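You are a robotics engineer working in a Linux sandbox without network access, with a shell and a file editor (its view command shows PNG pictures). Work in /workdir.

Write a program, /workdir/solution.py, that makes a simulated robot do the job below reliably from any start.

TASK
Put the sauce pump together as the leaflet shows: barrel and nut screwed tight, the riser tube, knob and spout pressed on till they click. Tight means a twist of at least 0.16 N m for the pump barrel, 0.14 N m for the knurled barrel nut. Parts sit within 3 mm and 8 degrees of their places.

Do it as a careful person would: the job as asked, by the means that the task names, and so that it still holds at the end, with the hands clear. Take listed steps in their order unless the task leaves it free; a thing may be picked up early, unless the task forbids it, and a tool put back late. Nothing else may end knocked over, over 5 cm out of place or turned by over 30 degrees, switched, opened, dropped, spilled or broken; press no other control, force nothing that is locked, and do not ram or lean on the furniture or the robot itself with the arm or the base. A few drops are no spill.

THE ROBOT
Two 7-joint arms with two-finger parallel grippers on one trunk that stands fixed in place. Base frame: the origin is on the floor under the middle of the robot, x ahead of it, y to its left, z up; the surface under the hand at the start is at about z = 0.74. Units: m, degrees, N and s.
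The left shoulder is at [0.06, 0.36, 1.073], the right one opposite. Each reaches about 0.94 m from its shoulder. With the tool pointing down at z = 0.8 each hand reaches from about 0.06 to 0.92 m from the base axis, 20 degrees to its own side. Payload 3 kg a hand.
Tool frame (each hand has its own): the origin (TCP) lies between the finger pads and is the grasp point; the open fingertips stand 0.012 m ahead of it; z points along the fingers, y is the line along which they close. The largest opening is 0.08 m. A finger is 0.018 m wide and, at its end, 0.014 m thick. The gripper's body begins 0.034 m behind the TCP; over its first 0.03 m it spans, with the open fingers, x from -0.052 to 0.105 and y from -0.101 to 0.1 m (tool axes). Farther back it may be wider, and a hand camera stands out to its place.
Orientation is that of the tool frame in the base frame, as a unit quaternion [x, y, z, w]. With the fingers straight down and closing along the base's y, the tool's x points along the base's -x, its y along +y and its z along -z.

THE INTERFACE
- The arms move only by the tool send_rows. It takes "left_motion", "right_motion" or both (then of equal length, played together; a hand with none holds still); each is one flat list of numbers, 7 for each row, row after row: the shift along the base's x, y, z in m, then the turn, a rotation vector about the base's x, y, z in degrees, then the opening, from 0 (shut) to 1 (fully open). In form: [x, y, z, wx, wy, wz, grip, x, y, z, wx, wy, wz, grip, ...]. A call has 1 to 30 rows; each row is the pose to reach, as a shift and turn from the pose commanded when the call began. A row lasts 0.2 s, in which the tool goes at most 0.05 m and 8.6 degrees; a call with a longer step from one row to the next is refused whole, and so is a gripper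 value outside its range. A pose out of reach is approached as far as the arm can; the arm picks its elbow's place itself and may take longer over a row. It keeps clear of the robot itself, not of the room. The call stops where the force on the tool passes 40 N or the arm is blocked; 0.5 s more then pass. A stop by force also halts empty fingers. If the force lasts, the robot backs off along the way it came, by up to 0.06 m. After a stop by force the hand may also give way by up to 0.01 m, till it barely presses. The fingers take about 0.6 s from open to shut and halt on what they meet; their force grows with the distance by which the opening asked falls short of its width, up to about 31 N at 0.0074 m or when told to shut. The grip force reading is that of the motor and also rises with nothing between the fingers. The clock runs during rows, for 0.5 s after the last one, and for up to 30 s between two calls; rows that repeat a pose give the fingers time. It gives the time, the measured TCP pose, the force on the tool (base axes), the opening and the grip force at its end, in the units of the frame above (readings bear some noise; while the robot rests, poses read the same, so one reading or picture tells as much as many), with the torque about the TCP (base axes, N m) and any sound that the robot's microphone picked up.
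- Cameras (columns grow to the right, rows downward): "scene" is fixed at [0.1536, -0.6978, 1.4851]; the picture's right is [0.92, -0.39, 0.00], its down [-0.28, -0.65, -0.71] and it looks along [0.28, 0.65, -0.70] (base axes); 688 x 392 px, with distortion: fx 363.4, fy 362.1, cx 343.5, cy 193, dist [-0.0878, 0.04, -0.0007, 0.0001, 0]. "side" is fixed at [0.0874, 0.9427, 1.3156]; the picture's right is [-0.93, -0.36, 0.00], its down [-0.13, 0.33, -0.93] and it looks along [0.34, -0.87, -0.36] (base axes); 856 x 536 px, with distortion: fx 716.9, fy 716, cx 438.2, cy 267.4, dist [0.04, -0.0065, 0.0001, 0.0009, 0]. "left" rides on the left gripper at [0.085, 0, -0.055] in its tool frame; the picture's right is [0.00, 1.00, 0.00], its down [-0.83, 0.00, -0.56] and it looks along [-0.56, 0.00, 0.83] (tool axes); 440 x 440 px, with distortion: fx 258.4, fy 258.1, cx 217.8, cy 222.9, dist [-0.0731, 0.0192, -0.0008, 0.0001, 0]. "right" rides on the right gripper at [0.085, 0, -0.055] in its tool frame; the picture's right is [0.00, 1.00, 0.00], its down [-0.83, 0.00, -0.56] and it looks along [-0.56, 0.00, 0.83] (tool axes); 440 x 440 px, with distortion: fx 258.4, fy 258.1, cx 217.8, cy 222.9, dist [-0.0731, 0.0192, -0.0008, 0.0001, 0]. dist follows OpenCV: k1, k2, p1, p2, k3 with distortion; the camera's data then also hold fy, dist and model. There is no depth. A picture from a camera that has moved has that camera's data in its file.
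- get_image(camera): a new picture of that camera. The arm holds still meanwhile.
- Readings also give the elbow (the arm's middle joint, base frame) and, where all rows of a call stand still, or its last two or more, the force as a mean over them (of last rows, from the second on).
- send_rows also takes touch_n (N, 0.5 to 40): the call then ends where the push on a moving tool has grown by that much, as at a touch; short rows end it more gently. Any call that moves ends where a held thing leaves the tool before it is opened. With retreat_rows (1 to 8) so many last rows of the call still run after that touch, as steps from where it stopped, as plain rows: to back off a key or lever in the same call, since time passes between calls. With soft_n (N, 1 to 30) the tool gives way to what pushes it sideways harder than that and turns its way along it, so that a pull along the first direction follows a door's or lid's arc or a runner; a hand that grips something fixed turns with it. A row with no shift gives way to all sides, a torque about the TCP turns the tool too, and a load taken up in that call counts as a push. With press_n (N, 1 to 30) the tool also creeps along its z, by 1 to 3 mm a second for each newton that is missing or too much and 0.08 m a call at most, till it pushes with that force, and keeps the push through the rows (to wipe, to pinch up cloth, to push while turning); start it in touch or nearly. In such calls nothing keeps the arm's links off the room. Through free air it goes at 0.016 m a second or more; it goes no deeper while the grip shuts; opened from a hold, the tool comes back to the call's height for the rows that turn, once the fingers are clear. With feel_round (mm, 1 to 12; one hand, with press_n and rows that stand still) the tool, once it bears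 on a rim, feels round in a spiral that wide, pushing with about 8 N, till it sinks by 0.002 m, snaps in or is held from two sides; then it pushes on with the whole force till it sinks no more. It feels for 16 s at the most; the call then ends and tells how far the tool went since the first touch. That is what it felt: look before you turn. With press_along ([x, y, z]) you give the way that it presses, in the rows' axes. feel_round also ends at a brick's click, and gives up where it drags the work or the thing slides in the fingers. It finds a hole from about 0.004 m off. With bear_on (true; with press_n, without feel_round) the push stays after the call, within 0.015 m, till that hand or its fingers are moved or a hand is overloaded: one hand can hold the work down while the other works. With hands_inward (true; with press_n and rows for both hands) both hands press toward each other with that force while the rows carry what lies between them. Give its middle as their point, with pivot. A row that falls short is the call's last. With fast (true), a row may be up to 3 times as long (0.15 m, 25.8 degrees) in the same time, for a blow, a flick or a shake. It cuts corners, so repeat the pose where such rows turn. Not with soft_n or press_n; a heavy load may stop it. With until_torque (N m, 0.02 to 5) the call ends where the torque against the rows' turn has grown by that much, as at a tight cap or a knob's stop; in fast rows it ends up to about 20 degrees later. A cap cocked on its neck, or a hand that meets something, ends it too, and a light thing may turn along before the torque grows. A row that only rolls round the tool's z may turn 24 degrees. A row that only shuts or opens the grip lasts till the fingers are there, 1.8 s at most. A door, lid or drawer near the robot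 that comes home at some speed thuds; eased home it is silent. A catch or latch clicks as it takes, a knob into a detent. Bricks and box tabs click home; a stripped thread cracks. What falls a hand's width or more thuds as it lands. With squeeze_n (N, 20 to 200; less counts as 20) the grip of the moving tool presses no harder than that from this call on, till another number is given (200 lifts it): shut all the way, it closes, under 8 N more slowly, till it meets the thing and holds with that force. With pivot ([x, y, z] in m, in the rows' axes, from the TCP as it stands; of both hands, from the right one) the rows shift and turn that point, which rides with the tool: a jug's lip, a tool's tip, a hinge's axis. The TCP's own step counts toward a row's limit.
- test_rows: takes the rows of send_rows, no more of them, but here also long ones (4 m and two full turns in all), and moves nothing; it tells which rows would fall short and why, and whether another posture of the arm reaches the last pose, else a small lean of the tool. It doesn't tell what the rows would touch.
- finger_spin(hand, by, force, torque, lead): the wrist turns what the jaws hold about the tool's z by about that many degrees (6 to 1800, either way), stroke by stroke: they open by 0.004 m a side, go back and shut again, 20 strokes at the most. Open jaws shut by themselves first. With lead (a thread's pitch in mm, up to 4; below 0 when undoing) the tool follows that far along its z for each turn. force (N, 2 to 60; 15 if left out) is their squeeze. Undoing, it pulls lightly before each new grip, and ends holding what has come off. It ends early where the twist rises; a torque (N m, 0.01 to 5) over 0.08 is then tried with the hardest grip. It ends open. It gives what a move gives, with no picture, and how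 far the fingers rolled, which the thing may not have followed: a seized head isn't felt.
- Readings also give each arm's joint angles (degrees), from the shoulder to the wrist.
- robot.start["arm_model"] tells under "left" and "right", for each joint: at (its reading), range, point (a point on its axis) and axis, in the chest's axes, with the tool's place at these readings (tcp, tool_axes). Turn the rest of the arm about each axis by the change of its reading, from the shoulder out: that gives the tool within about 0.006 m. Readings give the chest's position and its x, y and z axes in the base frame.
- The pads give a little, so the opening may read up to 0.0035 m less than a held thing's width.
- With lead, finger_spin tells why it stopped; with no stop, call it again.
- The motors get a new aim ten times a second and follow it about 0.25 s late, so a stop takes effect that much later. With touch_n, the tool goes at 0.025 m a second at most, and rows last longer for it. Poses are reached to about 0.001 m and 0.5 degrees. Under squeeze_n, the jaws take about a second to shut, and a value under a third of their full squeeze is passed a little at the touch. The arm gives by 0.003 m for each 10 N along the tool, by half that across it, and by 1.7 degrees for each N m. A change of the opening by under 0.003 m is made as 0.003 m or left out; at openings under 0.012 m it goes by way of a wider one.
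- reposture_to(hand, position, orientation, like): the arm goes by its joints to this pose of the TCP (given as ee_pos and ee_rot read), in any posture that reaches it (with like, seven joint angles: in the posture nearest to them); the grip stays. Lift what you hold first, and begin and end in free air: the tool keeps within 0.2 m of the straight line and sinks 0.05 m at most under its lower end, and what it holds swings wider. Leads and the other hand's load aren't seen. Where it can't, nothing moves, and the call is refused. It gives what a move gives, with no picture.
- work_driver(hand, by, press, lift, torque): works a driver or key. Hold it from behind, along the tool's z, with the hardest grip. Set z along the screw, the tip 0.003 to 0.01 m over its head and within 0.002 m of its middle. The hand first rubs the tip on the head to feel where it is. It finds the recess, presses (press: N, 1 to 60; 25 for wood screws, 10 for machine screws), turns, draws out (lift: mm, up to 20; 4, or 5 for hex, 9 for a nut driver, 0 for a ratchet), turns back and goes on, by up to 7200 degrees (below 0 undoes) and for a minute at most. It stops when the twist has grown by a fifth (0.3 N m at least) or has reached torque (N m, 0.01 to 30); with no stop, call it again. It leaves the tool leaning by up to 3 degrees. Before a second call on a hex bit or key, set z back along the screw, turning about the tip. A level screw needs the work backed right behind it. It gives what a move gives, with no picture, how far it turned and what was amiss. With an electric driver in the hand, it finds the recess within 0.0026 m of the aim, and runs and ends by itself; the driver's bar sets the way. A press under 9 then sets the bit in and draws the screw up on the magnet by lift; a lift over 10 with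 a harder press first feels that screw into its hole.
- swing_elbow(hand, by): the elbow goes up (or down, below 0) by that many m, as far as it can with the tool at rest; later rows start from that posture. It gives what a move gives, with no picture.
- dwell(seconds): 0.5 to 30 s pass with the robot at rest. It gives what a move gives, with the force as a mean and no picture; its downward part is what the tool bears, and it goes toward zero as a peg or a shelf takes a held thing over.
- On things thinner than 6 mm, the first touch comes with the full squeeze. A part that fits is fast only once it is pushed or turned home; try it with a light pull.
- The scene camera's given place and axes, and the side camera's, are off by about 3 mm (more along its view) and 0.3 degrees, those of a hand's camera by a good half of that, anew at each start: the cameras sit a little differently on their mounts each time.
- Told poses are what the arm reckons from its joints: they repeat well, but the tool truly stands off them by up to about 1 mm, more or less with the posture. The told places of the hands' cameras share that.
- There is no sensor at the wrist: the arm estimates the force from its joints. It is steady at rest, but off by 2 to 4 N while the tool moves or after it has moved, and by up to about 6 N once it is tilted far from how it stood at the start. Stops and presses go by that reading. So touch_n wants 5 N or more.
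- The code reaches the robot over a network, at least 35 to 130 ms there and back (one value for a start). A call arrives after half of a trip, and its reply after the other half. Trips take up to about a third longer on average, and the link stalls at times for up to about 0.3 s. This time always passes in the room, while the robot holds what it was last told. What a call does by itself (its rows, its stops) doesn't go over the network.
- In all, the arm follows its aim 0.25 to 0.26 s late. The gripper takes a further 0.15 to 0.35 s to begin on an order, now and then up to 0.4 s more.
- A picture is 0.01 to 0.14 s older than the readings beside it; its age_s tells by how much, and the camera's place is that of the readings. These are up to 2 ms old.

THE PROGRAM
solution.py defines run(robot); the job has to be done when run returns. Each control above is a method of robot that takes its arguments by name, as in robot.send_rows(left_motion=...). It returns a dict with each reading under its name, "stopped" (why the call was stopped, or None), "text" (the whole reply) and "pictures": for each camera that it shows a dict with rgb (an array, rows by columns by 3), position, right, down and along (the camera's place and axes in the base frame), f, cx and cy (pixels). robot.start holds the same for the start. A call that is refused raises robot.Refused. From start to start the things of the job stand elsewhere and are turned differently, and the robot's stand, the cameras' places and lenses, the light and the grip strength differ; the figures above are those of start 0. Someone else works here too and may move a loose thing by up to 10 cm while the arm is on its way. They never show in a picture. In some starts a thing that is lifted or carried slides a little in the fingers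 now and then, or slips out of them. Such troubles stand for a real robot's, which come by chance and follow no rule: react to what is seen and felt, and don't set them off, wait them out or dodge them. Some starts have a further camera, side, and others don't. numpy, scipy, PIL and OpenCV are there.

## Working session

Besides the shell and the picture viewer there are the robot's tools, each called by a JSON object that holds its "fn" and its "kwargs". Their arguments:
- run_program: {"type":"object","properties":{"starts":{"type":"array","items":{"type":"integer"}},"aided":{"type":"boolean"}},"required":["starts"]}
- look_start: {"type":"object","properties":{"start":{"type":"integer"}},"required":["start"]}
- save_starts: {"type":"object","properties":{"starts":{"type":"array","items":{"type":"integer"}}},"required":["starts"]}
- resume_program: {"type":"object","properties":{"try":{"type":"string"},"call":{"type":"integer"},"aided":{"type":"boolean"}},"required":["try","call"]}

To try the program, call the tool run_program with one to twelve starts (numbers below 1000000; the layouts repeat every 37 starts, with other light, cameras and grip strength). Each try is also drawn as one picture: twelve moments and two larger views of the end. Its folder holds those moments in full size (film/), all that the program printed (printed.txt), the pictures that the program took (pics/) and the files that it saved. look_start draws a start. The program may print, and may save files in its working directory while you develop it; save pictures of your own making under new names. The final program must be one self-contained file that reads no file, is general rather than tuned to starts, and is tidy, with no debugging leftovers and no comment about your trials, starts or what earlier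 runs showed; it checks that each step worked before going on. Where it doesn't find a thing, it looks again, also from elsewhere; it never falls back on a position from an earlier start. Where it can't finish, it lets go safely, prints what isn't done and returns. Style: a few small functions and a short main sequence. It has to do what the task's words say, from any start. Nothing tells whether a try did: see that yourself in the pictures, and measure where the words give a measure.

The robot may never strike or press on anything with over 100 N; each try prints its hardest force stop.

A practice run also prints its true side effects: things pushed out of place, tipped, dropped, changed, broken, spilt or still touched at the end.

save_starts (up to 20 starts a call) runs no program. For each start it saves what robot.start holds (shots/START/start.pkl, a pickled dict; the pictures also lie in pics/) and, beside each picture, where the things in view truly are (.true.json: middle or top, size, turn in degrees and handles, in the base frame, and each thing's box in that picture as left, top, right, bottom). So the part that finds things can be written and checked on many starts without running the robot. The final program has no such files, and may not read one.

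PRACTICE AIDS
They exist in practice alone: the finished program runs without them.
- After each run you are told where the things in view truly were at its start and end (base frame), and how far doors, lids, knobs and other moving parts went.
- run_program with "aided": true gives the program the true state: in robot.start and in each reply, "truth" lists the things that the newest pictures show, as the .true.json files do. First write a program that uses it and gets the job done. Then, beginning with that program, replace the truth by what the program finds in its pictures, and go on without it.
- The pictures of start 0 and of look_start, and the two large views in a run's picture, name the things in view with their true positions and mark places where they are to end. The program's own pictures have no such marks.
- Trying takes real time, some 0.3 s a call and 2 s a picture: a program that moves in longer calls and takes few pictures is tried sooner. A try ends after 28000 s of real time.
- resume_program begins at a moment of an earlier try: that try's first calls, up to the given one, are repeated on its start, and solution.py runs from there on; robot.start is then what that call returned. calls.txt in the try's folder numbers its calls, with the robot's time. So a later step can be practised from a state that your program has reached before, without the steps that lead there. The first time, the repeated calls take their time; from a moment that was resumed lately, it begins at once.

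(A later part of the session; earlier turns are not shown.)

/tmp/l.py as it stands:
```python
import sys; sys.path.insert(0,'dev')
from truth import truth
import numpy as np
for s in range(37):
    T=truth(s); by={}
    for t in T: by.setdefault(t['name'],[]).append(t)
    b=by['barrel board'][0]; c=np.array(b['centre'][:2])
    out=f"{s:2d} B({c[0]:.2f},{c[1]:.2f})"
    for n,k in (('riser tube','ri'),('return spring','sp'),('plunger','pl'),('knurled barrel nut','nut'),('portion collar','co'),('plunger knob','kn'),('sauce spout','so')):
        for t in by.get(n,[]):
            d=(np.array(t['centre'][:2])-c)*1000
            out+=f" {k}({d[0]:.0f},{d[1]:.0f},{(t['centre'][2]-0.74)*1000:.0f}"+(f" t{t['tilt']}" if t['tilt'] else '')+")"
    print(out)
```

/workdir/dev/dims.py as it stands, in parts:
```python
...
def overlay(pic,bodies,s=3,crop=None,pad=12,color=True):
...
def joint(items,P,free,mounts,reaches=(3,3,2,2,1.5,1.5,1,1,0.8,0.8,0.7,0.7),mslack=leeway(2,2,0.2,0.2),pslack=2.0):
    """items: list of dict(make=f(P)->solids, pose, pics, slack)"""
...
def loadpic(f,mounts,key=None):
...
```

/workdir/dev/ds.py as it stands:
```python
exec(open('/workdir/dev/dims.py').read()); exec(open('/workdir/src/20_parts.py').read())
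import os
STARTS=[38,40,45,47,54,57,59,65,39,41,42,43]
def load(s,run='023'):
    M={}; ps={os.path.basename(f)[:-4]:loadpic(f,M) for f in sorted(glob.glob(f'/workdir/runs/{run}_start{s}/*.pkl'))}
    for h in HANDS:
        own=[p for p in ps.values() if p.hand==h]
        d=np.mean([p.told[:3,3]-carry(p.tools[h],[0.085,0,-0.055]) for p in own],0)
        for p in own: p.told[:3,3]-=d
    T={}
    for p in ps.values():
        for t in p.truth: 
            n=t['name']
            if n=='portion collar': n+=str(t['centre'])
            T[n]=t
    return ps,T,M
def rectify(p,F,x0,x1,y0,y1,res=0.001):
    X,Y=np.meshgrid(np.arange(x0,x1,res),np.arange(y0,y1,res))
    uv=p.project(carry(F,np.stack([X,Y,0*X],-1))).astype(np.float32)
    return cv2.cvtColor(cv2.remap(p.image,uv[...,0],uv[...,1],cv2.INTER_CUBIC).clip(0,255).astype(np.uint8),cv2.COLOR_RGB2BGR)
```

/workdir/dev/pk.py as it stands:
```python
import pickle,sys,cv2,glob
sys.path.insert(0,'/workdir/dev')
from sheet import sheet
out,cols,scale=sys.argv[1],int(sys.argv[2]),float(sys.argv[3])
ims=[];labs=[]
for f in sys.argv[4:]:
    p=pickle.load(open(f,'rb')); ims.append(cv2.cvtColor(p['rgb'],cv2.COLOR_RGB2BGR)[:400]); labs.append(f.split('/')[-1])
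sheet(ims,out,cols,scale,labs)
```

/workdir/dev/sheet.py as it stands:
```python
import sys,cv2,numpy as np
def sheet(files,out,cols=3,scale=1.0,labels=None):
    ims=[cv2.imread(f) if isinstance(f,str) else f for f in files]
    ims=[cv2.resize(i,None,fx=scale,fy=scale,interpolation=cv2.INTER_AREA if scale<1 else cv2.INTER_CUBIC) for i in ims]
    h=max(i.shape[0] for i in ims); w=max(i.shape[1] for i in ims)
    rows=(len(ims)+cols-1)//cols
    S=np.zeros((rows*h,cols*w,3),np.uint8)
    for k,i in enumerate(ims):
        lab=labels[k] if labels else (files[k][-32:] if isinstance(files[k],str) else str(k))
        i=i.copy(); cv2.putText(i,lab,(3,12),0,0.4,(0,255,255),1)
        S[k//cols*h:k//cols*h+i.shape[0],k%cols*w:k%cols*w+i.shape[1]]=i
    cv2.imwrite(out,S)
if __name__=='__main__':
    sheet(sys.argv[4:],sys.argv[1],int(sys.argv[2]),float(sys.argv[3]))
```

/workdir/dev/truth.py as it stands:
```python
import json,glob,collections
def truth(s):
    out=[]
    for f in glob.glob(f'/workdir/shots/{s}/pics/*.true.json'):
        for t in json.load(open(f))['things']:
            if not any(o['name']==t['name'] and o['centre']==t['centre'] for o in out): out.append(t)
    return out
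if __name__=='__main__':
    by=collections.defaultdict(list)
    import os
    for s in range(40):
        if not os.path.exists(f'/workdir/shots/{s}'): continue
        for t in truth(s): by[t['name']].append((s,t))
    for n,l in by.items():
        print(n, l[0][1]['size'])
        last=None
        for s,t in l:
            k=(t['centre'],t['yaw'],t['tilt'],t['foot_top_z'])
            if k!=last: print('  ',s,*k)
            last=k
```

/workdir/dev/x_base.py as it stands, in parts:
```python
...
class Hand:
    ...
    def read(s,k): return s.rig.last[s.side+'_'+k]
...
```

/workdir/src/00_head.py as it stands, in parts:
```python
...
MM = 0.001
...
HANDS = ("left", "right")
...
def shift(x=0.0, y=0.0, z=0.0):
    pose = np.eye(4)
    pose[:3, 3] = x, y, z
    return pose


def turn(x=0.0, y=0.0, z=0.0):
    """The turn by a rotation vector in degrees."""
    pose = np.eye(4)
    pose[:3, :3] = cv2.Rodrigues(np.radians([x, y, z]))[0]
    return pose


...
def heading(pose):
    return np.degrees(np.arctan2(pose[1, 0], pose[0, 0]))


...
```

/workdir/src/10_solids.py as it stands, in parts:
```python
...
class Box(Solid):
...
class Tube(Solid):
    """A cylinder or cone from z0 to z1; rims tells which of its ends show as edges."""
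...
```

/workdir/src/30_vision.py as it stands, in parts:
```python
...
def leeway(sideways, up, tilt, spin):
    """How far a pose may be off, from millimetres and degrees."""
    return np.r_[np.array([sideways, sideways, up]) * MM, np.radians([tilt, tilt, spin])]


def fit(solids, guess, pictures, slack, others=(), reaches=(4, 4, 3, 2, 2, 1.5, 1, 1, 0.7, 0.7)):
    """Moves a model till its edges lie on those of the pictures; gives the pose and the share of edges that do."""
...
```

```bash
cd /workdir && sed -i "s/b=by\['barrel board'\]\[0\]; c=np.array(b\['centre'\]\[:2\])/c=np.array(by['barrel board'][0]['centre'][:2]) if 'barrel board' in by else np.array(by['pump barrel'][0]['centre'][:2])-(0.1,0.06)/; s/range(37)/range(17,37)/" /tmp/l.py && python3 /tmp/l.py
```

```text
17 B(0.55,0.22) ri(94,-50,81) sp(12,-28,40) pl(-115,139,54) nut(-12,-381,22) co(-38,-456,19) co(-126,-473,19) kn(-107,-380,25) so(5,-594,14 t174)
18 B(0.56,0.17) ri(100,-50,81) sp(-20,-50,40) pl(-179,3,54) nut(8,-379,22) co(12,-437,19) co(-146,-450,15 t47) kn(-68,-378,25) so(-112,-574,16 t90)
19 B(0.70,0.12) ri(100,-50,81) sp(-175,62,27) pl(-161,133,54) nut(-10,-375,22) co(-35,-450,19) co(-147,-456,19) kn(-77,-367,25) so(-26,-538,20 t90)
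20 B(0.65,0.21) ri(199,-66,15 t86) sp(-122,159,16 t90) pl(-10,-17,67) nut(-44,-363,22) co(11,-422,19) co(-48,-454,19) kn(-140,-384,25) so(-37,-610,9 t91)
21 B(0.66,0.17) ri(100,-50,81) sp(-137,151,27) pl(-175,26,54) nut(-13,-377,22) co(-3,-445,19) co(-63,-438,19) kn(-144,-379,25) so(-60,-542,19 t76)
22 B(0.56,0.17) ri(71,-36,28 t86) sp(7,-26,40) pl(-141,137,54) nut(-10,-375,22) co(-35,-450,19) co(-106,-426,19) kn(-141,-365,25) so(-175,-501,14 t174)
23 B(0.56,0.12) ri(100,-50,81) sp(-101,131,27) pl(31,-36,67) nut(1,-389,22) co(-47,-461,19) co(-161,-426,15 t48) kn(-128,-358,25) so(-64,-591,9 t91)
24 B(0.66,0.21) ri(132,-49,28 t86) sp(-45,-39,40) pl(-178,-14,54) nut(-10,-375,22) co(14,-442,19) co(-84,-456,19) kn(-105,-375,25) so(-50,-587,9 t91)
25 B(0.51,0.21) ri(131,-39,28 t86) sp(-45,-22,40) pl(-179,106,54) nut(-7,-388,22) co(-34,-444,19) co(-102,-463,19) kn(-102,-388,25) so(-151,-521,22 t90)
26 B(0.70,0.21) ri(140,-46,28 t86) sp(-73,-11,40) pl(38,-27,67) nut(-16,-384,22) co(-25,-464,19) co(-194,-467,6 t180) kn(-135,-386,25) so(2,-575,20 t115)
27 B(0.51,0.21) ri(100,-50,81) sp(-145,127,27) pl(-173,19,54) nut(1,-389,22) co(-182,-412,6) co(-71,-464,19) kn(-94,-389,25) so(-79,-616,9 t91)
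28 B(0.56,0.27) ri(100,-50,81) sp(27,-46,40) pl(-134,199,11 t96) nut(-37,-385,22) co(-7,-466,19) co(-63,-451,19) kn(-105,-375,25) so(39,-591,9 t92)
29 B(0.51,0.17) ri(64,-41,28 t86) sp(-69,-14,40) pl(-150,127,54) nut(-10,-375,22) co(-77,-438,19) co(-177,-427,6) kn(-151,-364,25) so(-118,-508,22 t91)
30 B(0.56,0.21) ri(100,-50,81) sp(-174,39,27) pl(-63,-45,67) nut(-14,-390,22) co(-169,-435,15 t46) co(-96,-437,19) kn(-109,-385,25) so(-136,-580,16 t92)
31 B(0.56,0.07) ri(162,-33,26 t76) sp(-110,126,27) pl(-15,50,67) nut(-11,-367,22) co(-45,-437,19) co(-101,-454,19) kn(-145,-378,25) so(-120,-563,16 t89)
32 B(0.56,0.17) ri(100,-50,81) sp(-44,-29,40) pl(-177,-24,54) nut(-10,-375,22) co(-6,-434,19) co(-182,-434,6) kn(-78,-381,25) so(-131,-514,22 t90)
33 B(0.56,0.17) ri(148,-46,28 t86) sp(15,-44,40) pl(-173,40,54) nut(-28,-375,22) co(12,-467,19) co(-99,-447,19) kn(-132,-365,25) so(-103,-621,9 t90)
34 B(0.66,0.27) ri(133,-39,28 t86) sp(-58,-7,40) pl(-15,50,67) nut(-18,-388,22) co(-149,-465,19) co(-183,-402,6) kn(-119,-372,25) so(-52,-535,21 t107)
35 B(0.66,0.17) ri(67,-44,28 t86) sp(-57,-39,40) pl(-179,82,54) nut(-10,-384,22) co(-50,-468,19) co(-164,-450,14 t37) kn(-124,-365,25) so(-23,-596,9 t91)
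36 B(0.70,0.27) ri(100,-50,81) sp(-138,155,27) pl(-53,-39,67) nut(-10,-375,22) co(-11,-440,19) co(-81,-433,19) kn(-116,-364,25) so(26,-562,16 t92)
```

```bash
cd /workdir && cat > /tmp/b.py <<'E'
exec(open('/workdir/dev/ds.py').read())
off=pickle.load(open('/tmp/fing.pkl','rb'))
def loadc(s):
    ps,T,M=load(s)
    NOM=shift(0.085,0,-0.055)@turn(y=-34.24)@turn(z=90)
    for h in HANDS:
        M[None,h][:3,3]=-NOM[:3,:3].T@(off[s,h]-np.array([0.6,0,-0.7])*MM)
    return ps,T,M
ims=[]
for s in (45,40):
    ps,T,M=loadc(s)
    for h,b in (('L','barrel board'),('R','lid board')):
        t=T[b]; F=shift(*t['centre'][:2],0.753)@turn(z=t['yaw']+90)
        P,a=fit([Box((-155,-110,-13),(155,110,0),spacing=5)],F,[ps[h+k] for k in '0123'],leeway(3,0.3,0.1,2))
        print(s,b,t,P[:3,3],heading(P),a)
        for z in (0.008,0.02) if h=='L' else (0.005,0.012):
            im=np.mean([rectify(ps[h+k],P@shift(z=z),-0.17,0.17,-0.12,0.12,0.0004) for k in '0123'],0)
            im=np.clip(im*1.6,0,255).astype(np.uint8)
            for x in range(-150,151,50): cv2.line(im,(int((x+170)/0.4),0),(int((x+170)/0.4),8),(0,0,255))
            ims.append(im)
sheet(ims[:4],'/tmp/a.png',2,1.0)
E
python3 /tmp/b.py; ls runs/007_start0 runs/008_start0 runs/012_start0 runs/014_start0 runs/015_start0 runs/016_start0 runs/021_start0 runs/022_start0
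```

```text
45 barrel board {'name': 'barrel board', 'centre': [0.505, 0.215, 0.757], 'size': [0.22, 0.31, 0.035], 'yaw': -90.0, 'tilt': 0, 'foot_top_z': [0.74, 0.775]} [0.50505165 0.21515247 0.7521833 ] 0.014320826717856254 0.7806569500114122
45 lid board {'name': 'lid board', 'centre': [0.505, -0.225, 0.752], 'size': [0.22, 0.31, 0.025], 'yaw': -90.0, 'tilt': 0, 'foot_top_z': [0.74, 0.765]} [ 0.5042347  -0.22445464  0.75246854] 0.012041189093233675 0.7077944341061454
40 barrel board {'name': 'barrel board', 'centre': [0.655, 0.215, 0.757], 'size': [0.22, 0.31, 0.035], 'yaw': -90.0, 'tilt': 0, 'foot_top_z': [0.74, 0.775]} [0.65539493 0.21471371 0.75197409] -0.040978985935914806 0.8042005224838699
40 lid board {'name': 'lid board', 'centre': [0.655, -0.225, 0.752], 'size': [0.22, 0.31, 0.025], 'yaw': -90.0, 'tilt': 0, 'foot_top_z': [0.74, 0.765]} [ 0.65512865 -0.22508853  0.7523314 ] 0.0393372885933804 0.5333087108544954
runs/007_start0:
after_large.pkl
after_seal.pkl
after_small.pkl
at_barrel.pkl
at_large.pkl
at_seal.pkl
at_small.pkl
bar-60.pkl
bar0.pkl
blk-90.pkl
blk0.pkl
calls.txt
film
film.png
held_barrel.pkl
held_large.pkl
held_seal.pkl
held_small.pkl
in_barrel.pkl
pics
pre_barrel.pkl
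pre_large.pkl
pre_seal.pkl
pre_small.pkl
printed.txt
seal0.pkl
solution.py

runs/008_start0:
calls.txt
film
film.png
g_a.pkl
g_b.pkl
g_c.pkl
g_d.pkl
g_e.pkl
g_f.pkl
g_g.pkl
g_side.pkl
own0.pkl
own30.pkl
pics
printed.txt
solution.py

runs/012_start0:
after_barrel.pkl
after_seal.pkl
at_barrel.pkl
at_seal.pkl
calls.txt
film
film.png
held_barrel.pkl
held_seal.pkl
in_barrel.pkl
in_seal.pkl
pics
pre_barrel.pkl
pre_seal.pkl
printed.txt
solution.py

runs/014_start0:
after_riser.pkl
at_riser.pkl
calls.txt
film
film.png
held_lid.pkl
held_riser.pkl
in_riser.pkl
pics
pre_lid.pkl
pre_riser.pkl
printed.txt
solution.py

runs/015_start0:
after_lid.pkl
after_riser.pkl
at_lid.pkl
at_lid2.pkl
at_lid3.pkl
calls.txt
film
film.png
held_spring.pkl
pics
pre_riser.pkl
pre_spring.pkl
printed.txt
solution.py

runs/016_start0:
after_spring.pkl
after_spring2.pkl
at_plunger.pkl
at_spring.pkl
calls.txt
film
film.png
held_plunger.pkl
in_plunger.pkl
in_spring.pkl
pics
pre_plunger.pkl
printed.txt
solution.py

runs/021_start0:
after_knob.pkl
at_green.pkl
at_knob.pkl
at_yellow.pkl
calls.txt
film
film.png
h0.pkl
h1.pkl
h2.pkl
held_green.pkl
held_knob.pkl
held_yellow.pkl
on_green.pkl
on_knob.pkl
on_yellow.pkl
pics
pre_green.pkl
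pre_knob.pkl
pre_yellow.pkl
printed.txt
solution.py

runs/022_start0:
after_knob.pkl
at_knob.pkl
calls.txt
film
film.png
h0.pkl
h1.pkl
h2.pkl
h3.pkl
h4.pkl
h5.pkl
h6.pkl
held_knob.pkl
held_spout.pkl
on_knob.pkl
pics
pre_knob.pkl
pre_spout.pkl
printed.txt
solution.py
```

View /tmp/a.png

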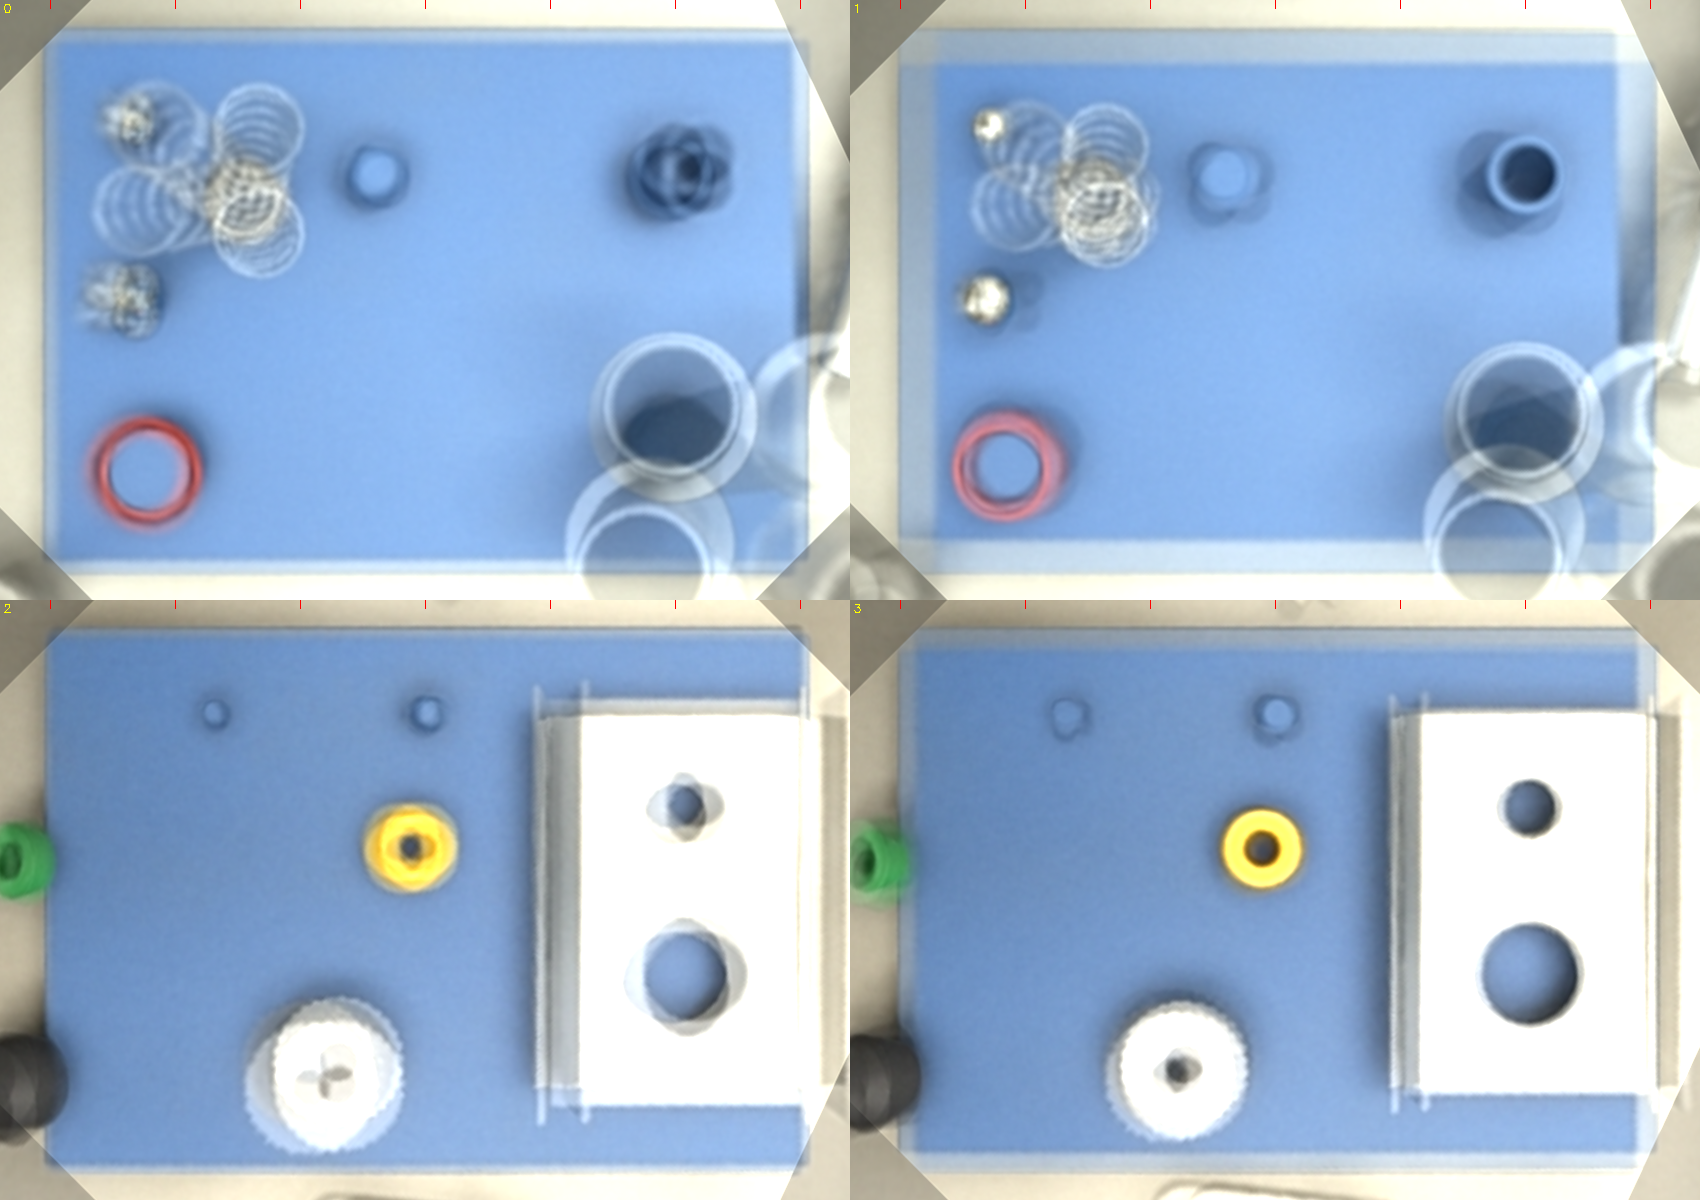

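```bash
cd /workdir && python3 dev/pk.py /tmp/a.png 4 1.0 runs/007_start0/{held_large,after_large,after_small,after_seal,held_barrel}.pkl runs/014_start0/{pre_riser,held_riser,at_riser}.pkl runs/015_start0/{pre_spring,at_lid,after_lid}.pkl runs/016_start0/{after_spring,pre_plunger,at_plunger}.pkl runs/021_start0/{pre_yellow,at_knob}.pkl; ls runs/017_start0 runs/018_start0 runs/022_start0/pics runs/022_start0/film
```

```text
runs/017_start0:
calls.txt
film
film.png
held_plunger.pkl
pics
pre_plunger.pkl
printed.txt
solution.py

runs/018_start0:
at_nut.pkl
calls.txt
drop_nut.pkl
film
film.png
held_nut.pkl
nutA.pkl
nutB.pkl
on_nut.pkl
over_plunger.pkl
pics
pre_nut.pkl
printed.txt
solution.py

runs/022_start0/film:
00_566s.png
01_566s.png
02_596s.png
03_596s.png
04_628s.png
05_628s.png
06_663s.png
07_663s.png
08_701s.png
09_701s.png
10_731s.png
11_731s.png

runs/022_start0/pics:
591_right.json
591_right.png
594_right.json
594_right.png
600_right.json
600_right.png
604_right.json
604_right.png
606_right.json
606_right.png
608_right.json
608_right.png
610_right.json
610_right.png
612_right.json
612_right.png
614_right.json
614_right.png
616_right.json
616_right.png
619_right.json
619_right.png
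622_right.json
622_right.png
627_right.json
627_right.png
632_right.json
632_right.png
634_left.json
634_left.png
636_left.json
636_left.png
640_left.json
640_left.png
644_left.json
644_left.png
646_left.json
646_left.png
648_left.json
648_left.png
650_left.json
650_left.png
652_left.json
652_left.png
654_left.json
654_left.png
656_left.json
656_left.png
658_left.json
658_left.png
660_left.json
660_left.png
662_left.json
662_left.png
664_left.json
664_left.png
666_left.json
666_left.png
669_left.json
669_left.png
```

View /tmp/a.png

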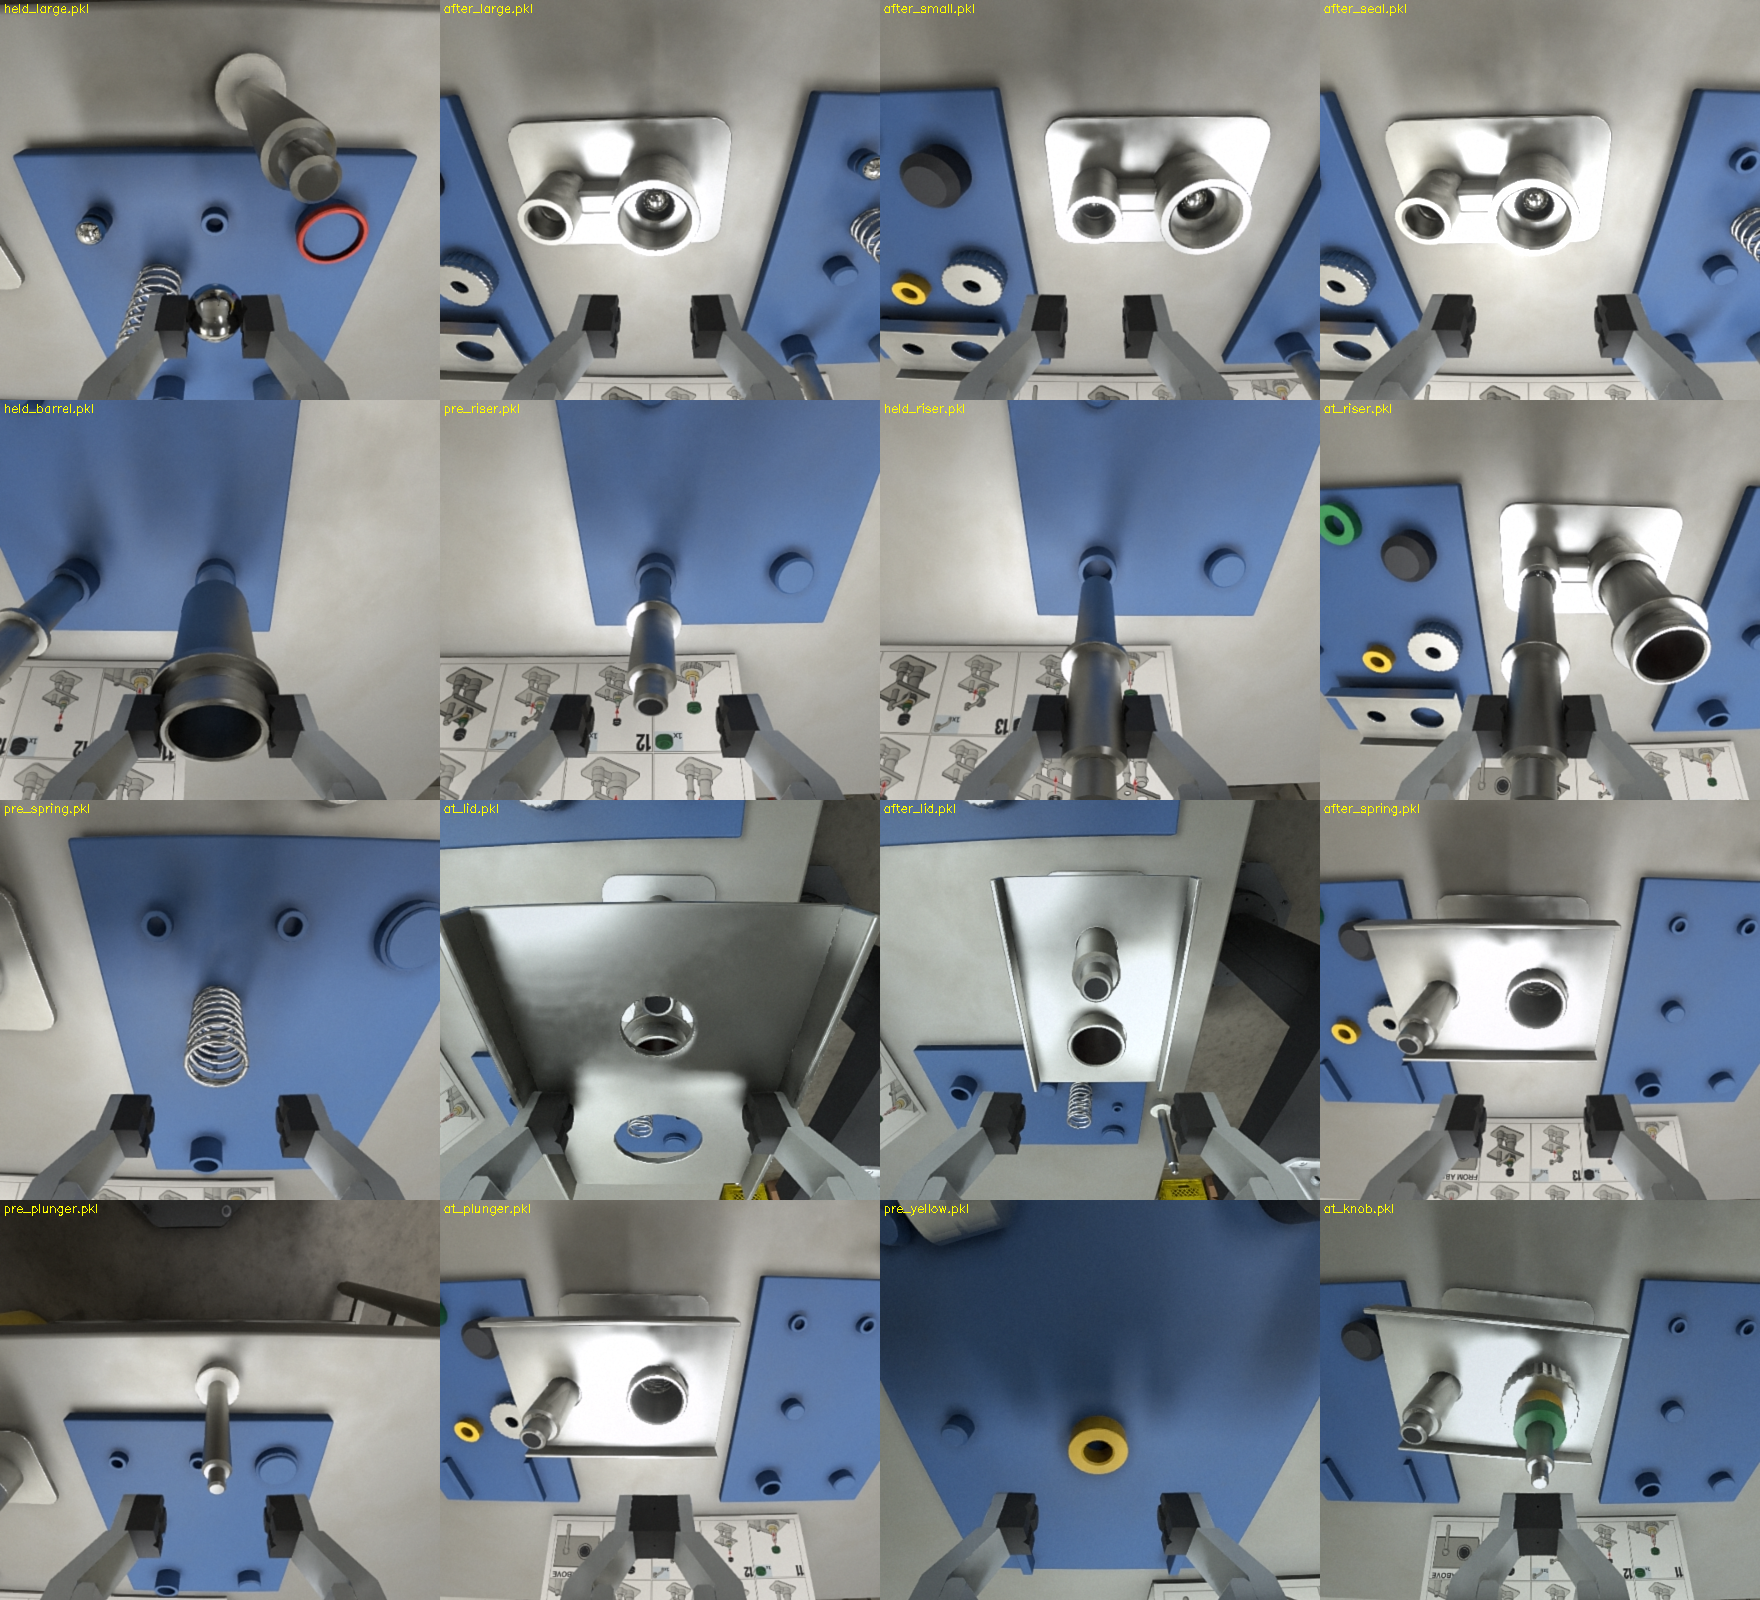

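```bash
cd /workdir && cat > /tmp/b2.py <<'E'
exec(open('/workdir/dev/ds.py').read())
M={}
A=[loadpic('runs/'+f+'.pkl',M) for f in ('015_start0/pre_spring','016_start0/pre_plunger','014_start0/pre_riser','014_start0/held_riser','016_start0/after_spring','016_start0/at_plunger','021_start0/at_knob','021_start0/pre_yellow','021_start0/held_yellow','021_start0/pre_green','018_start0/pre_nut','018_start0/held_nut')]
def at(t,x,y): t.frame=shift(x*MM,y*MM); return t
def bb(P): return [Box((-155,-110,0),(155,110,12.5),spacing=5),at(Tube(P['r1'],12.5,P['h1'],P['b1'],rims=(1,)),-115,0),at(Tube(P['r2'],12.5,P['h2'],P['b2'],rims=(1,)),-115,-70),
   at(Tube(P['r3'],12.5,P['h3'],rims=(1,)),-110,68),at(Tube(P['r4'],21,P['h4'],rims=(1,)),-110,68),at(Tube(P['r5'],12.5,P['h5'],rims=(1,)),P['x5'],P['y5']),
   at(Tube(P['r6'],12.5,P['h6'],rims=(1,)),100,60),at(Tube(P['r7'],12.5,P['h7'],P['b7'],rims=(1,)),100,-50)]
P=dict(r1=8,h1=22,b1=5,r2=7,h2=21,b2=4.5,r3=19,h3=21,r4=16.5,h4=25,r5=9,h5=27,x5=-20,y5=-50,r6=15.5,h6=24,r7=16,h7=35,b7=12)
def lb(P): return [Box((-155,-110,0),(155,110,12.5),spacing=5),at(Tube(P['q1'],12.5,P['g1'],rims=(1,)),P['u1'],P['v1']),at(Tube(P['q2'],12.5,P['g2'],rims=(1,)),P['u2'],P['v2']),
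   Box((P['xa'],P['ya']-P['w'],12.5),(P['xb'],P['ya']+P['w'],25)),Box((P['xa'],P['yb']-P['w'],12.5),(P['xb'],P['yb']+P['w'],25))]
P.update(q1=5,g1=19,u1=-85,v1=-75,q2=6,g2=24,u2=0,v2=-75,xa=55,xb=145,ya=-60,yb=60,w=3)
items=[dict(make=bb,pose=shift(0.555,0.065,0.74),pics=A[:7],slack=leeway(1,0.1,0.01,0.2)),dict(make=lb,pose=shift(0.555,-0.375,0.74),pics=A[4:],slack=leeway(1,0.1,0.01,0.2))]
P=joint(items,P,list(P),M,reaches=(4,4,3,3,2,2,1.5,1,1,0.8))
ims=[overlay(p,[(it['make'](P),it['pose']) for it in items],2) for p in (A[0],A[1],A[4],A[6],A[7],A[11])]
sheet(ims,'/tmp/a.png',3,0.7)
E
python3 /tmp/b2.py
```

```text
r1=7.70(0.18) h1=20.78(0.42) b1=4.85(0.21) r2=4.82(0.15) h2=21.07(0.36) b2=4.79(0.17) r3=18.38(0.21) h3=20.24(0.41) r4=15.30(0.17) h4=23.75(0.36) r5=10.87(0.22) h5=26.39(0.66) x5=-18.87(0.53) y5=-49.81(0.35) r6=15.20(0.16) h6=26.91(0.29) r7=15.78(0.14) h7=34.98(0.23) b7=11.57(0.18) q1=4.87(0.30) g1=20.79(0.76) u1=-86.05(0.36) v1=-74.76(0.49) q2=5.29(0.25) g2=24.01(1.42) u2=-0.48(1.05) v2=-75.37(0.99) xa=59.62(0.39) xb=140.05(0.67) ya=-60.42(0.27) yb=58.19(0.16) w=3.18(0.10)
(None, 'left') [1.1  1.16 0.31] [ 0.06 -0.23 -0.09]
(None, 'right') [-1.54 -0.79 -1.6 ] [-0.1  -0.11 -0.05]
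```

View /tmp/a.png

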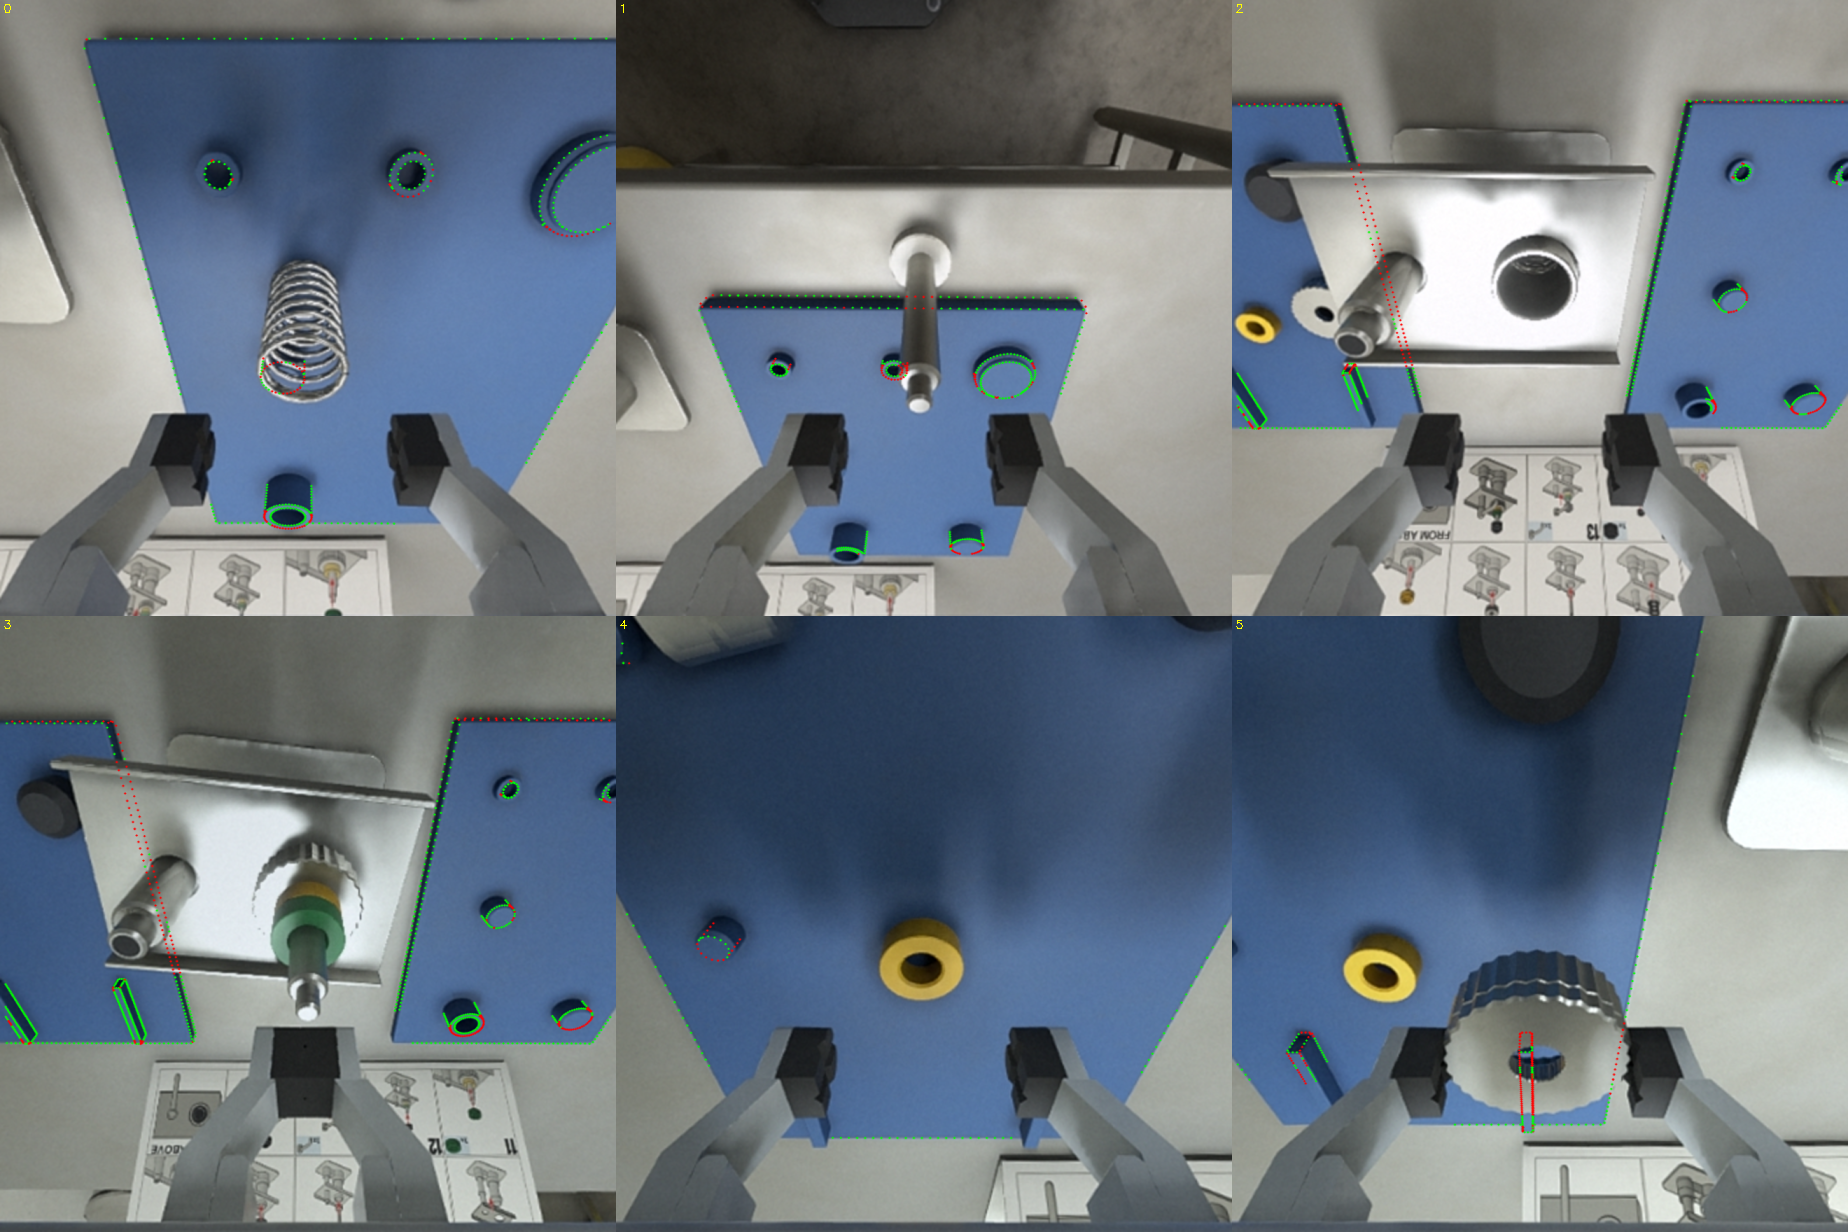

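```bash
cd /workdir && for r in 007 012 013 014 015; do echo "=== $r"; sed -n '/^def run/,$p' runs/${r}_start0/solution.py | tail -n 32; cut -c1-220 runs/${r}_start0/printed.txt | grep -i -E "seal|lid" | head -14; done
```

```text
=== 007
def run(robot):
    g=Rig(robot); L,R=g.hands['left'],g.hands['right']; T=dict(g.truth)
    L.mount[:3,3]=np.array([2.0,0.2,0.2])*MM; R.mount[:3,3]=np.array([0.45,0.6,-0.8])*MM
    R.move(tool(0.45,-0.48,1.05))
    B=tpose(T['valve block'],0.0242); b=B[:3,3]
    ps=[L.view(b+[0,-0.03,0.04],0.17,y,0,f'blk{y}') for y in (0,-90)]
    B,sc=fit(SHAPES['block'],B,ps,REST); print('block',B[:3,3],heading(B),sc)
    big=carry(B,[0,0,0.048]); small=carry(B,[0,-0.0663,0.048])
    def grab(name,p,open_,yaw=0,shut=0):
        L.grip=open_/0.08; L.over(tool(*(p+[0,0,0.04]),yaw),0.95); L.pic('pre_'+name); L.exact(tool(*p,yaw)); L.jaws(shut); L.say('grip '+name); L.by(z=0.05); L.say('lift'); return L.pic('held_'+name)
    off=np.array([-0.0003,0.0015,0])
    for n,r,dst in (('large valve ball',0.011,big),('small valve ball',0.008,small)):
        grab(n.split()[0],np.array(T[n]['centre'])+off+[0,0,0.008],0.04); g.tell(n)
        L.over(tool(*(dst+[0,0,0.0135])),0.93); L.pic('at_'+n.split()[0]); g.tell(n); L.jaws(2*r+0.006); L.say('drop'); L.by(z=0.06); L.pic('after_'+n.split()[0]); g.tell(n,'block')
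    S=tpose(T['barrel seal']); S,sc=fit(SHAPES['seal'],S,[L.view(S[:3,3],0.15,0,0,'seal0')],REST); print('seal',S[:3,3],sc)
    grab('seal',np.r_[S[:2,3],0.761+0.002+0.012],0.055,shut=0.037); g.tell('seal')
    L.over(tool(*(big+[0,0,0.02])),0.93); L.exact(tool(*(big+[0,0,0.0125]))); L.pic('at_seal'); g.tell('seal'); L.say(); L.jaws(0.048); L.say('drop'); L.by(z=0.06); L.pic('after_seal'); g.tell('seal','block','ball')
    S=tpose(T['pump barrel']); S,sc=fit(SHAPES['barrel'],S,[L.view(S[:3,3]+[0,0,0.06],0.19,y,0,f'bar{y}') for y in (0,-60)],REST); print('barrel',S[:3,3],sc)
    grab('barrel',np.r_[S[:2,3],0.753+0.075+0.012],0.06); g.tell('pump barrel')
    L.over(tool(*(big+[0,0,0.087+0.006])),0.99); L.pic('at_barrel'); L.say('above')
    L.by(z=-0.03,touch_n=6); L.say('touch'); L.pic('in_barrel'); g.tell('pump barrel','seal','block')
    for i in range(4):
        g.call('finger_spin',hand='left',by=360,force=30,torque=0.25,lead=3); L.say('spin'); L.pic(); g.tell('pump barrel','seal','block')
seal [0.44585239 0.13414424 0.76099045] 0.361627158670708
grip seal [0.4461 0.134  0.7741] F [1.4, -0.8, 2.1] M [0.19, 0.17, 0.17] w 0.0368 0.8 []
   T barrel seal [0.441, 0.134, 0.764] -101.0 12 [0.756, 0.773]
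   T barrel seal [0.441, 0.134, 0.764] -101.0 14 [0.755, 0.773]
   T barrel seal [0.441, 0.134, 0.764] -101.0 14 [0.755, 0.773]
   T barrel seal [0.441, 0.134, 0.764] -101.0 14 [0.755, 0.773]
   T barrel seal [0.441, 0.134, 0.764] -101.0 14 [0.755, 0.773]
   T barrel seal [0.441, 0.134, 0.764] -101.0 14 [0.755, 0.773]
   T barrel seal [0.441, 0.134, 0.764] -101.0 14 [0.755, 0.773]
   T barrel seal [0.441, 0.134, 0.764] -101.0 14 [0.755, 0.773]
=== 012
def run(robot):
    g=Rig(robot); L,R=g.hands['left'],g.hands['right']
    big=np.array([0.4664,-0.1402,0.788]); small=np.array([0.4676,-0.2065,0.788])
    def grab(name,p,open_,yaw=0,shut=0,z=0.97):
        L.grip=open_/0.08; L.over(tool(*(p+[0,0,0.04]),yaw),z); L.pic('pre_'+name); L.exact(tool(*p,yaw)); L.jaws(shut); L.say('grip '+name); L.by(z=0.05); L.say('lift'); return L.pic('held_'+name)
    grab('seal',np.array([0.4452,0.1333,0.777]),0,shut=0.007); g.tell('seal')
    L.over(tool(*(big+[0,0,0.025])),0.9); L.pic('at_seal'); L.exact(tool(*(big+[0,0,0.001]))); L.pic('in_seal'); g.tell('seal'); L.say(); L.jaws(0.0); L.say('drop'); L.by(z=0.06); L.pic('after_seal'); g.tell('seal','block','ball')
    grab('barrel',np.array([0.6549,0.1255,0.84]),0.06); g.tell('pump barrel')
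    L.over(tool(*(big+[0,0,0.087+0.006])),0.99); L.pic('at_barrel'); L.say('above')
    L.by(z=-0.03,touch_n=6); L.say('touch'); L.pic('in_barrel'); g.tell('pump barrel','seal','block')
    for i in range(2):
        r=g.call('finger_spin',hand='left',by=1440,force=30,torque=0.25,lead=2); L.say('spin'); L.pic(); g.tell('pump barrel','seal','block')
        if 'stopped:' in r['text']: break
    L.aim=L.pose; L.grip=0.06/0.08; L.by(z=0.06); L.pic('after_barrel'); g.tell('pump barrel','seal','block')
grip seal [0.4456 0.133  0.777 ] F [1.2, 1.4, 0.7] M [0.14, 0.19, 0.16] w 0.0028 0.1 []
   T barrel seal [0.446, 0.133, 0.815] -90.0 1 [0.811, 0.818]
   T barrel seal [0.466, -0.141, 0.777] -90.0 1 [0.773, 0.78]
   T barrel seal [0.466, -0.141, 0.773] -90.0 0 [0.77, 0.776]
   T barrel seal [0.466, -0.141, 0.773] -90.0 0 [0.77, 0.776]
   T barrel seal [0.467, -0.136, 0.773] -92.0 0 [0.77, 0.776]
   T barrel seal [0.467, -0.136, 0.773] -92.0 0 [0.77, 0.776]
=== 013
def run(robot):
    g=Rig(robot); L,R=g.hands['left'],g.hands['right']
    L.move(tool(0.467,-0.136,0.92,-90)); L.exact(tool(0.467,-0.136,0.863,-90)); L.jaws(0); L.say('grip'); L.pic(); g.tell('pump barrel','block')
    def st(n):
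        for i in range(n):
            L.move(about(L.aim[:3,3],turn(z=-2))@L.aim); r=g.call('dwell',seconds=0.5); L.pic()
            T=g.truth; print(round(heading(L.pose),1),L.read('wrist_torque'),L.read('contact_force'),T['pump barrel']['yaw'],T['valve block']['yaw'],T['valve block']['centre'],[l for l in r['text'].split('\n') if not l.startswith(('left','right','chest','clock'))])
    st(6)
    L.by(z=-0.006,step=0.001); L.say('press')
    st(14)
=== 014
def run(robot):
    g=Rig(robot); L,R=g.hands['left'],g.hands['right']
    L.jaws(0.06); L.by(z=0.08); L.pic(); g.tell('barrel','block')
    big=np.array([0.4660,-0.1398,0.788]); small=np.array([0.4648,-0.2061,0.788])
    def grab(name,p,open_,yaw=0,shut=0,z=0.97,up=0.05):
        L.grip=open_/0.08; L.over(tool(*(p+[0,0,0.04]),yaw),z); L.pic('pre_'+name); L.exact(tool(*p,yaw)); L.jaws(shut); L.say('grip '+name); L.by(z=up); L.say('lift'); return L.pic('held_'+name)
    grab('riser',np.array([0.6549,0.0155,0.753+0.112]),0.05,z=0.99); g.tell('riser')
    L.over(tool(*(small+[0,0,0.112+0.006])),1.01); L.pic('at_riser'); L.say('above'); g.tell('riser','block')
    L.by(z=-0.04,touch_n=6); L.say('touch'); L.pic('in_riser'); g.tell('riser','block')
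    for i in range(6):
        L.by(z=-0.002); L.say('push'); L.pic(); g.tell('riser')
        if 'click' in g.last['text']: break
    L.by(z=0.003); L.jaws(0.05); L.aim=L.pose; L.by(z=0.06); L.pic('after_riser'); g.tell('riser','block')
    L.move(tool(0.45,0.3,1.05))
    R.grip=0.06/0.08
    p=np.array([0.655,-0.375,0.765+0.0025+0.0135])
    R.over(tool(*p+[0,0,0.04],90),0.98); R.pic('pre_lid'); R.exact(tool(*p,90)); R.jaws(0.08); R.say('lid'); R.by(z=0.05); R.say('lift'); R.pic('held_lid'); g.tell('pump lid')
lid [ 0.655  -0.3753  0.7807] F [-1.0, -1.9, -0.5] M [0.14, -0.24, -0.12] w 0.0704 0.0 []
   T pump lid [0.655, -0.375, 0.821] -90.0 0 [0.814, 0.828]
=== 015
def run(robot):
    g=Rig(robot); L,R=g.hands['left'],g.hands['right']; R.grip=1
    big=np.array([0.4660,-0.1398,0.788]); small=np.array([0.4648,-0.2061,0.788])
    def grab(name,p,open_,yaw=0,shut=0,z=0.97,up=0.05):
        L.grip=open_/0.08; L.over(tool(*(p+[0,0,0.04]),yaw),z); L.pic('pre_'+name); L.exact(tool(*p,yaw)); L.jaws(shut); L.say('grip '+name)
        if up: L.by(z=up); L.say('lift'); return L.pic('held_'+name)
    R.move(tool(0.6,-0.45,1.0,90))
    grab('riser',np.r_[small[:2],0.771+0.112],0.05,z=0.99,up=0); g.tell('riser')
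    for i in range(10):
        L.by(z=-0.0015); L.say('push'); L.pic(); g.tell('riser')
        if 'click' in g.last['text']: break
    L.by(z=0.003); L.jaws(0.05); L.say(); L.by(z=0.06); L.pic('after_riser'); g.tell('riser','block')
    L.over(tool(0.45,0.3,1.05),1.0)
    # lid: tool yaw 90 -> camera side
    c=big+[-0.0004,-0.029,0]
    R.move(tool(*c[:2],0.935,89)); R.pic('at_lid'); g.tell('lid')
    R.move(tool(*c[:2],0.90,89),touch_n=6); R.say('down'); R.pic('at_lid2'); g.tell('pump lid')
    R.move(tool(*c[:2],0.86,89),touch_n=6); R.say('down'); R.pic('at_lid3'); g.tell('pump lid','barrel','riser')
    R.jaws(0.06); R.say(); R.by(z=0.08); R.pic('after_lid'); g.tell('pump lid','barrel','riser')
    R.move(tool(0.5,-0.45,1.05,0))
    grab('spring',np.array([0.492,0.0268,0.753+0.05]),0.05); g.tell('spring')
   T pump lid [0.466, -0.168, 0.927] -91.0 1 [0.919, 0.935]
   T lid board [0.555, -0.375, 0.752] -90.0 0 [0.74, 0.765]
   T pump lid [0.466, -0.169, 0.9] -91.0 1 [0.893, 0.908]
   T pump lid [0.466, -0.168, 0.857] -91.0 0 [0.85, 0.864]
   T pump lid [0.465, -0.168, 0.857] -91.0 0 [0.85, 0.864]
```

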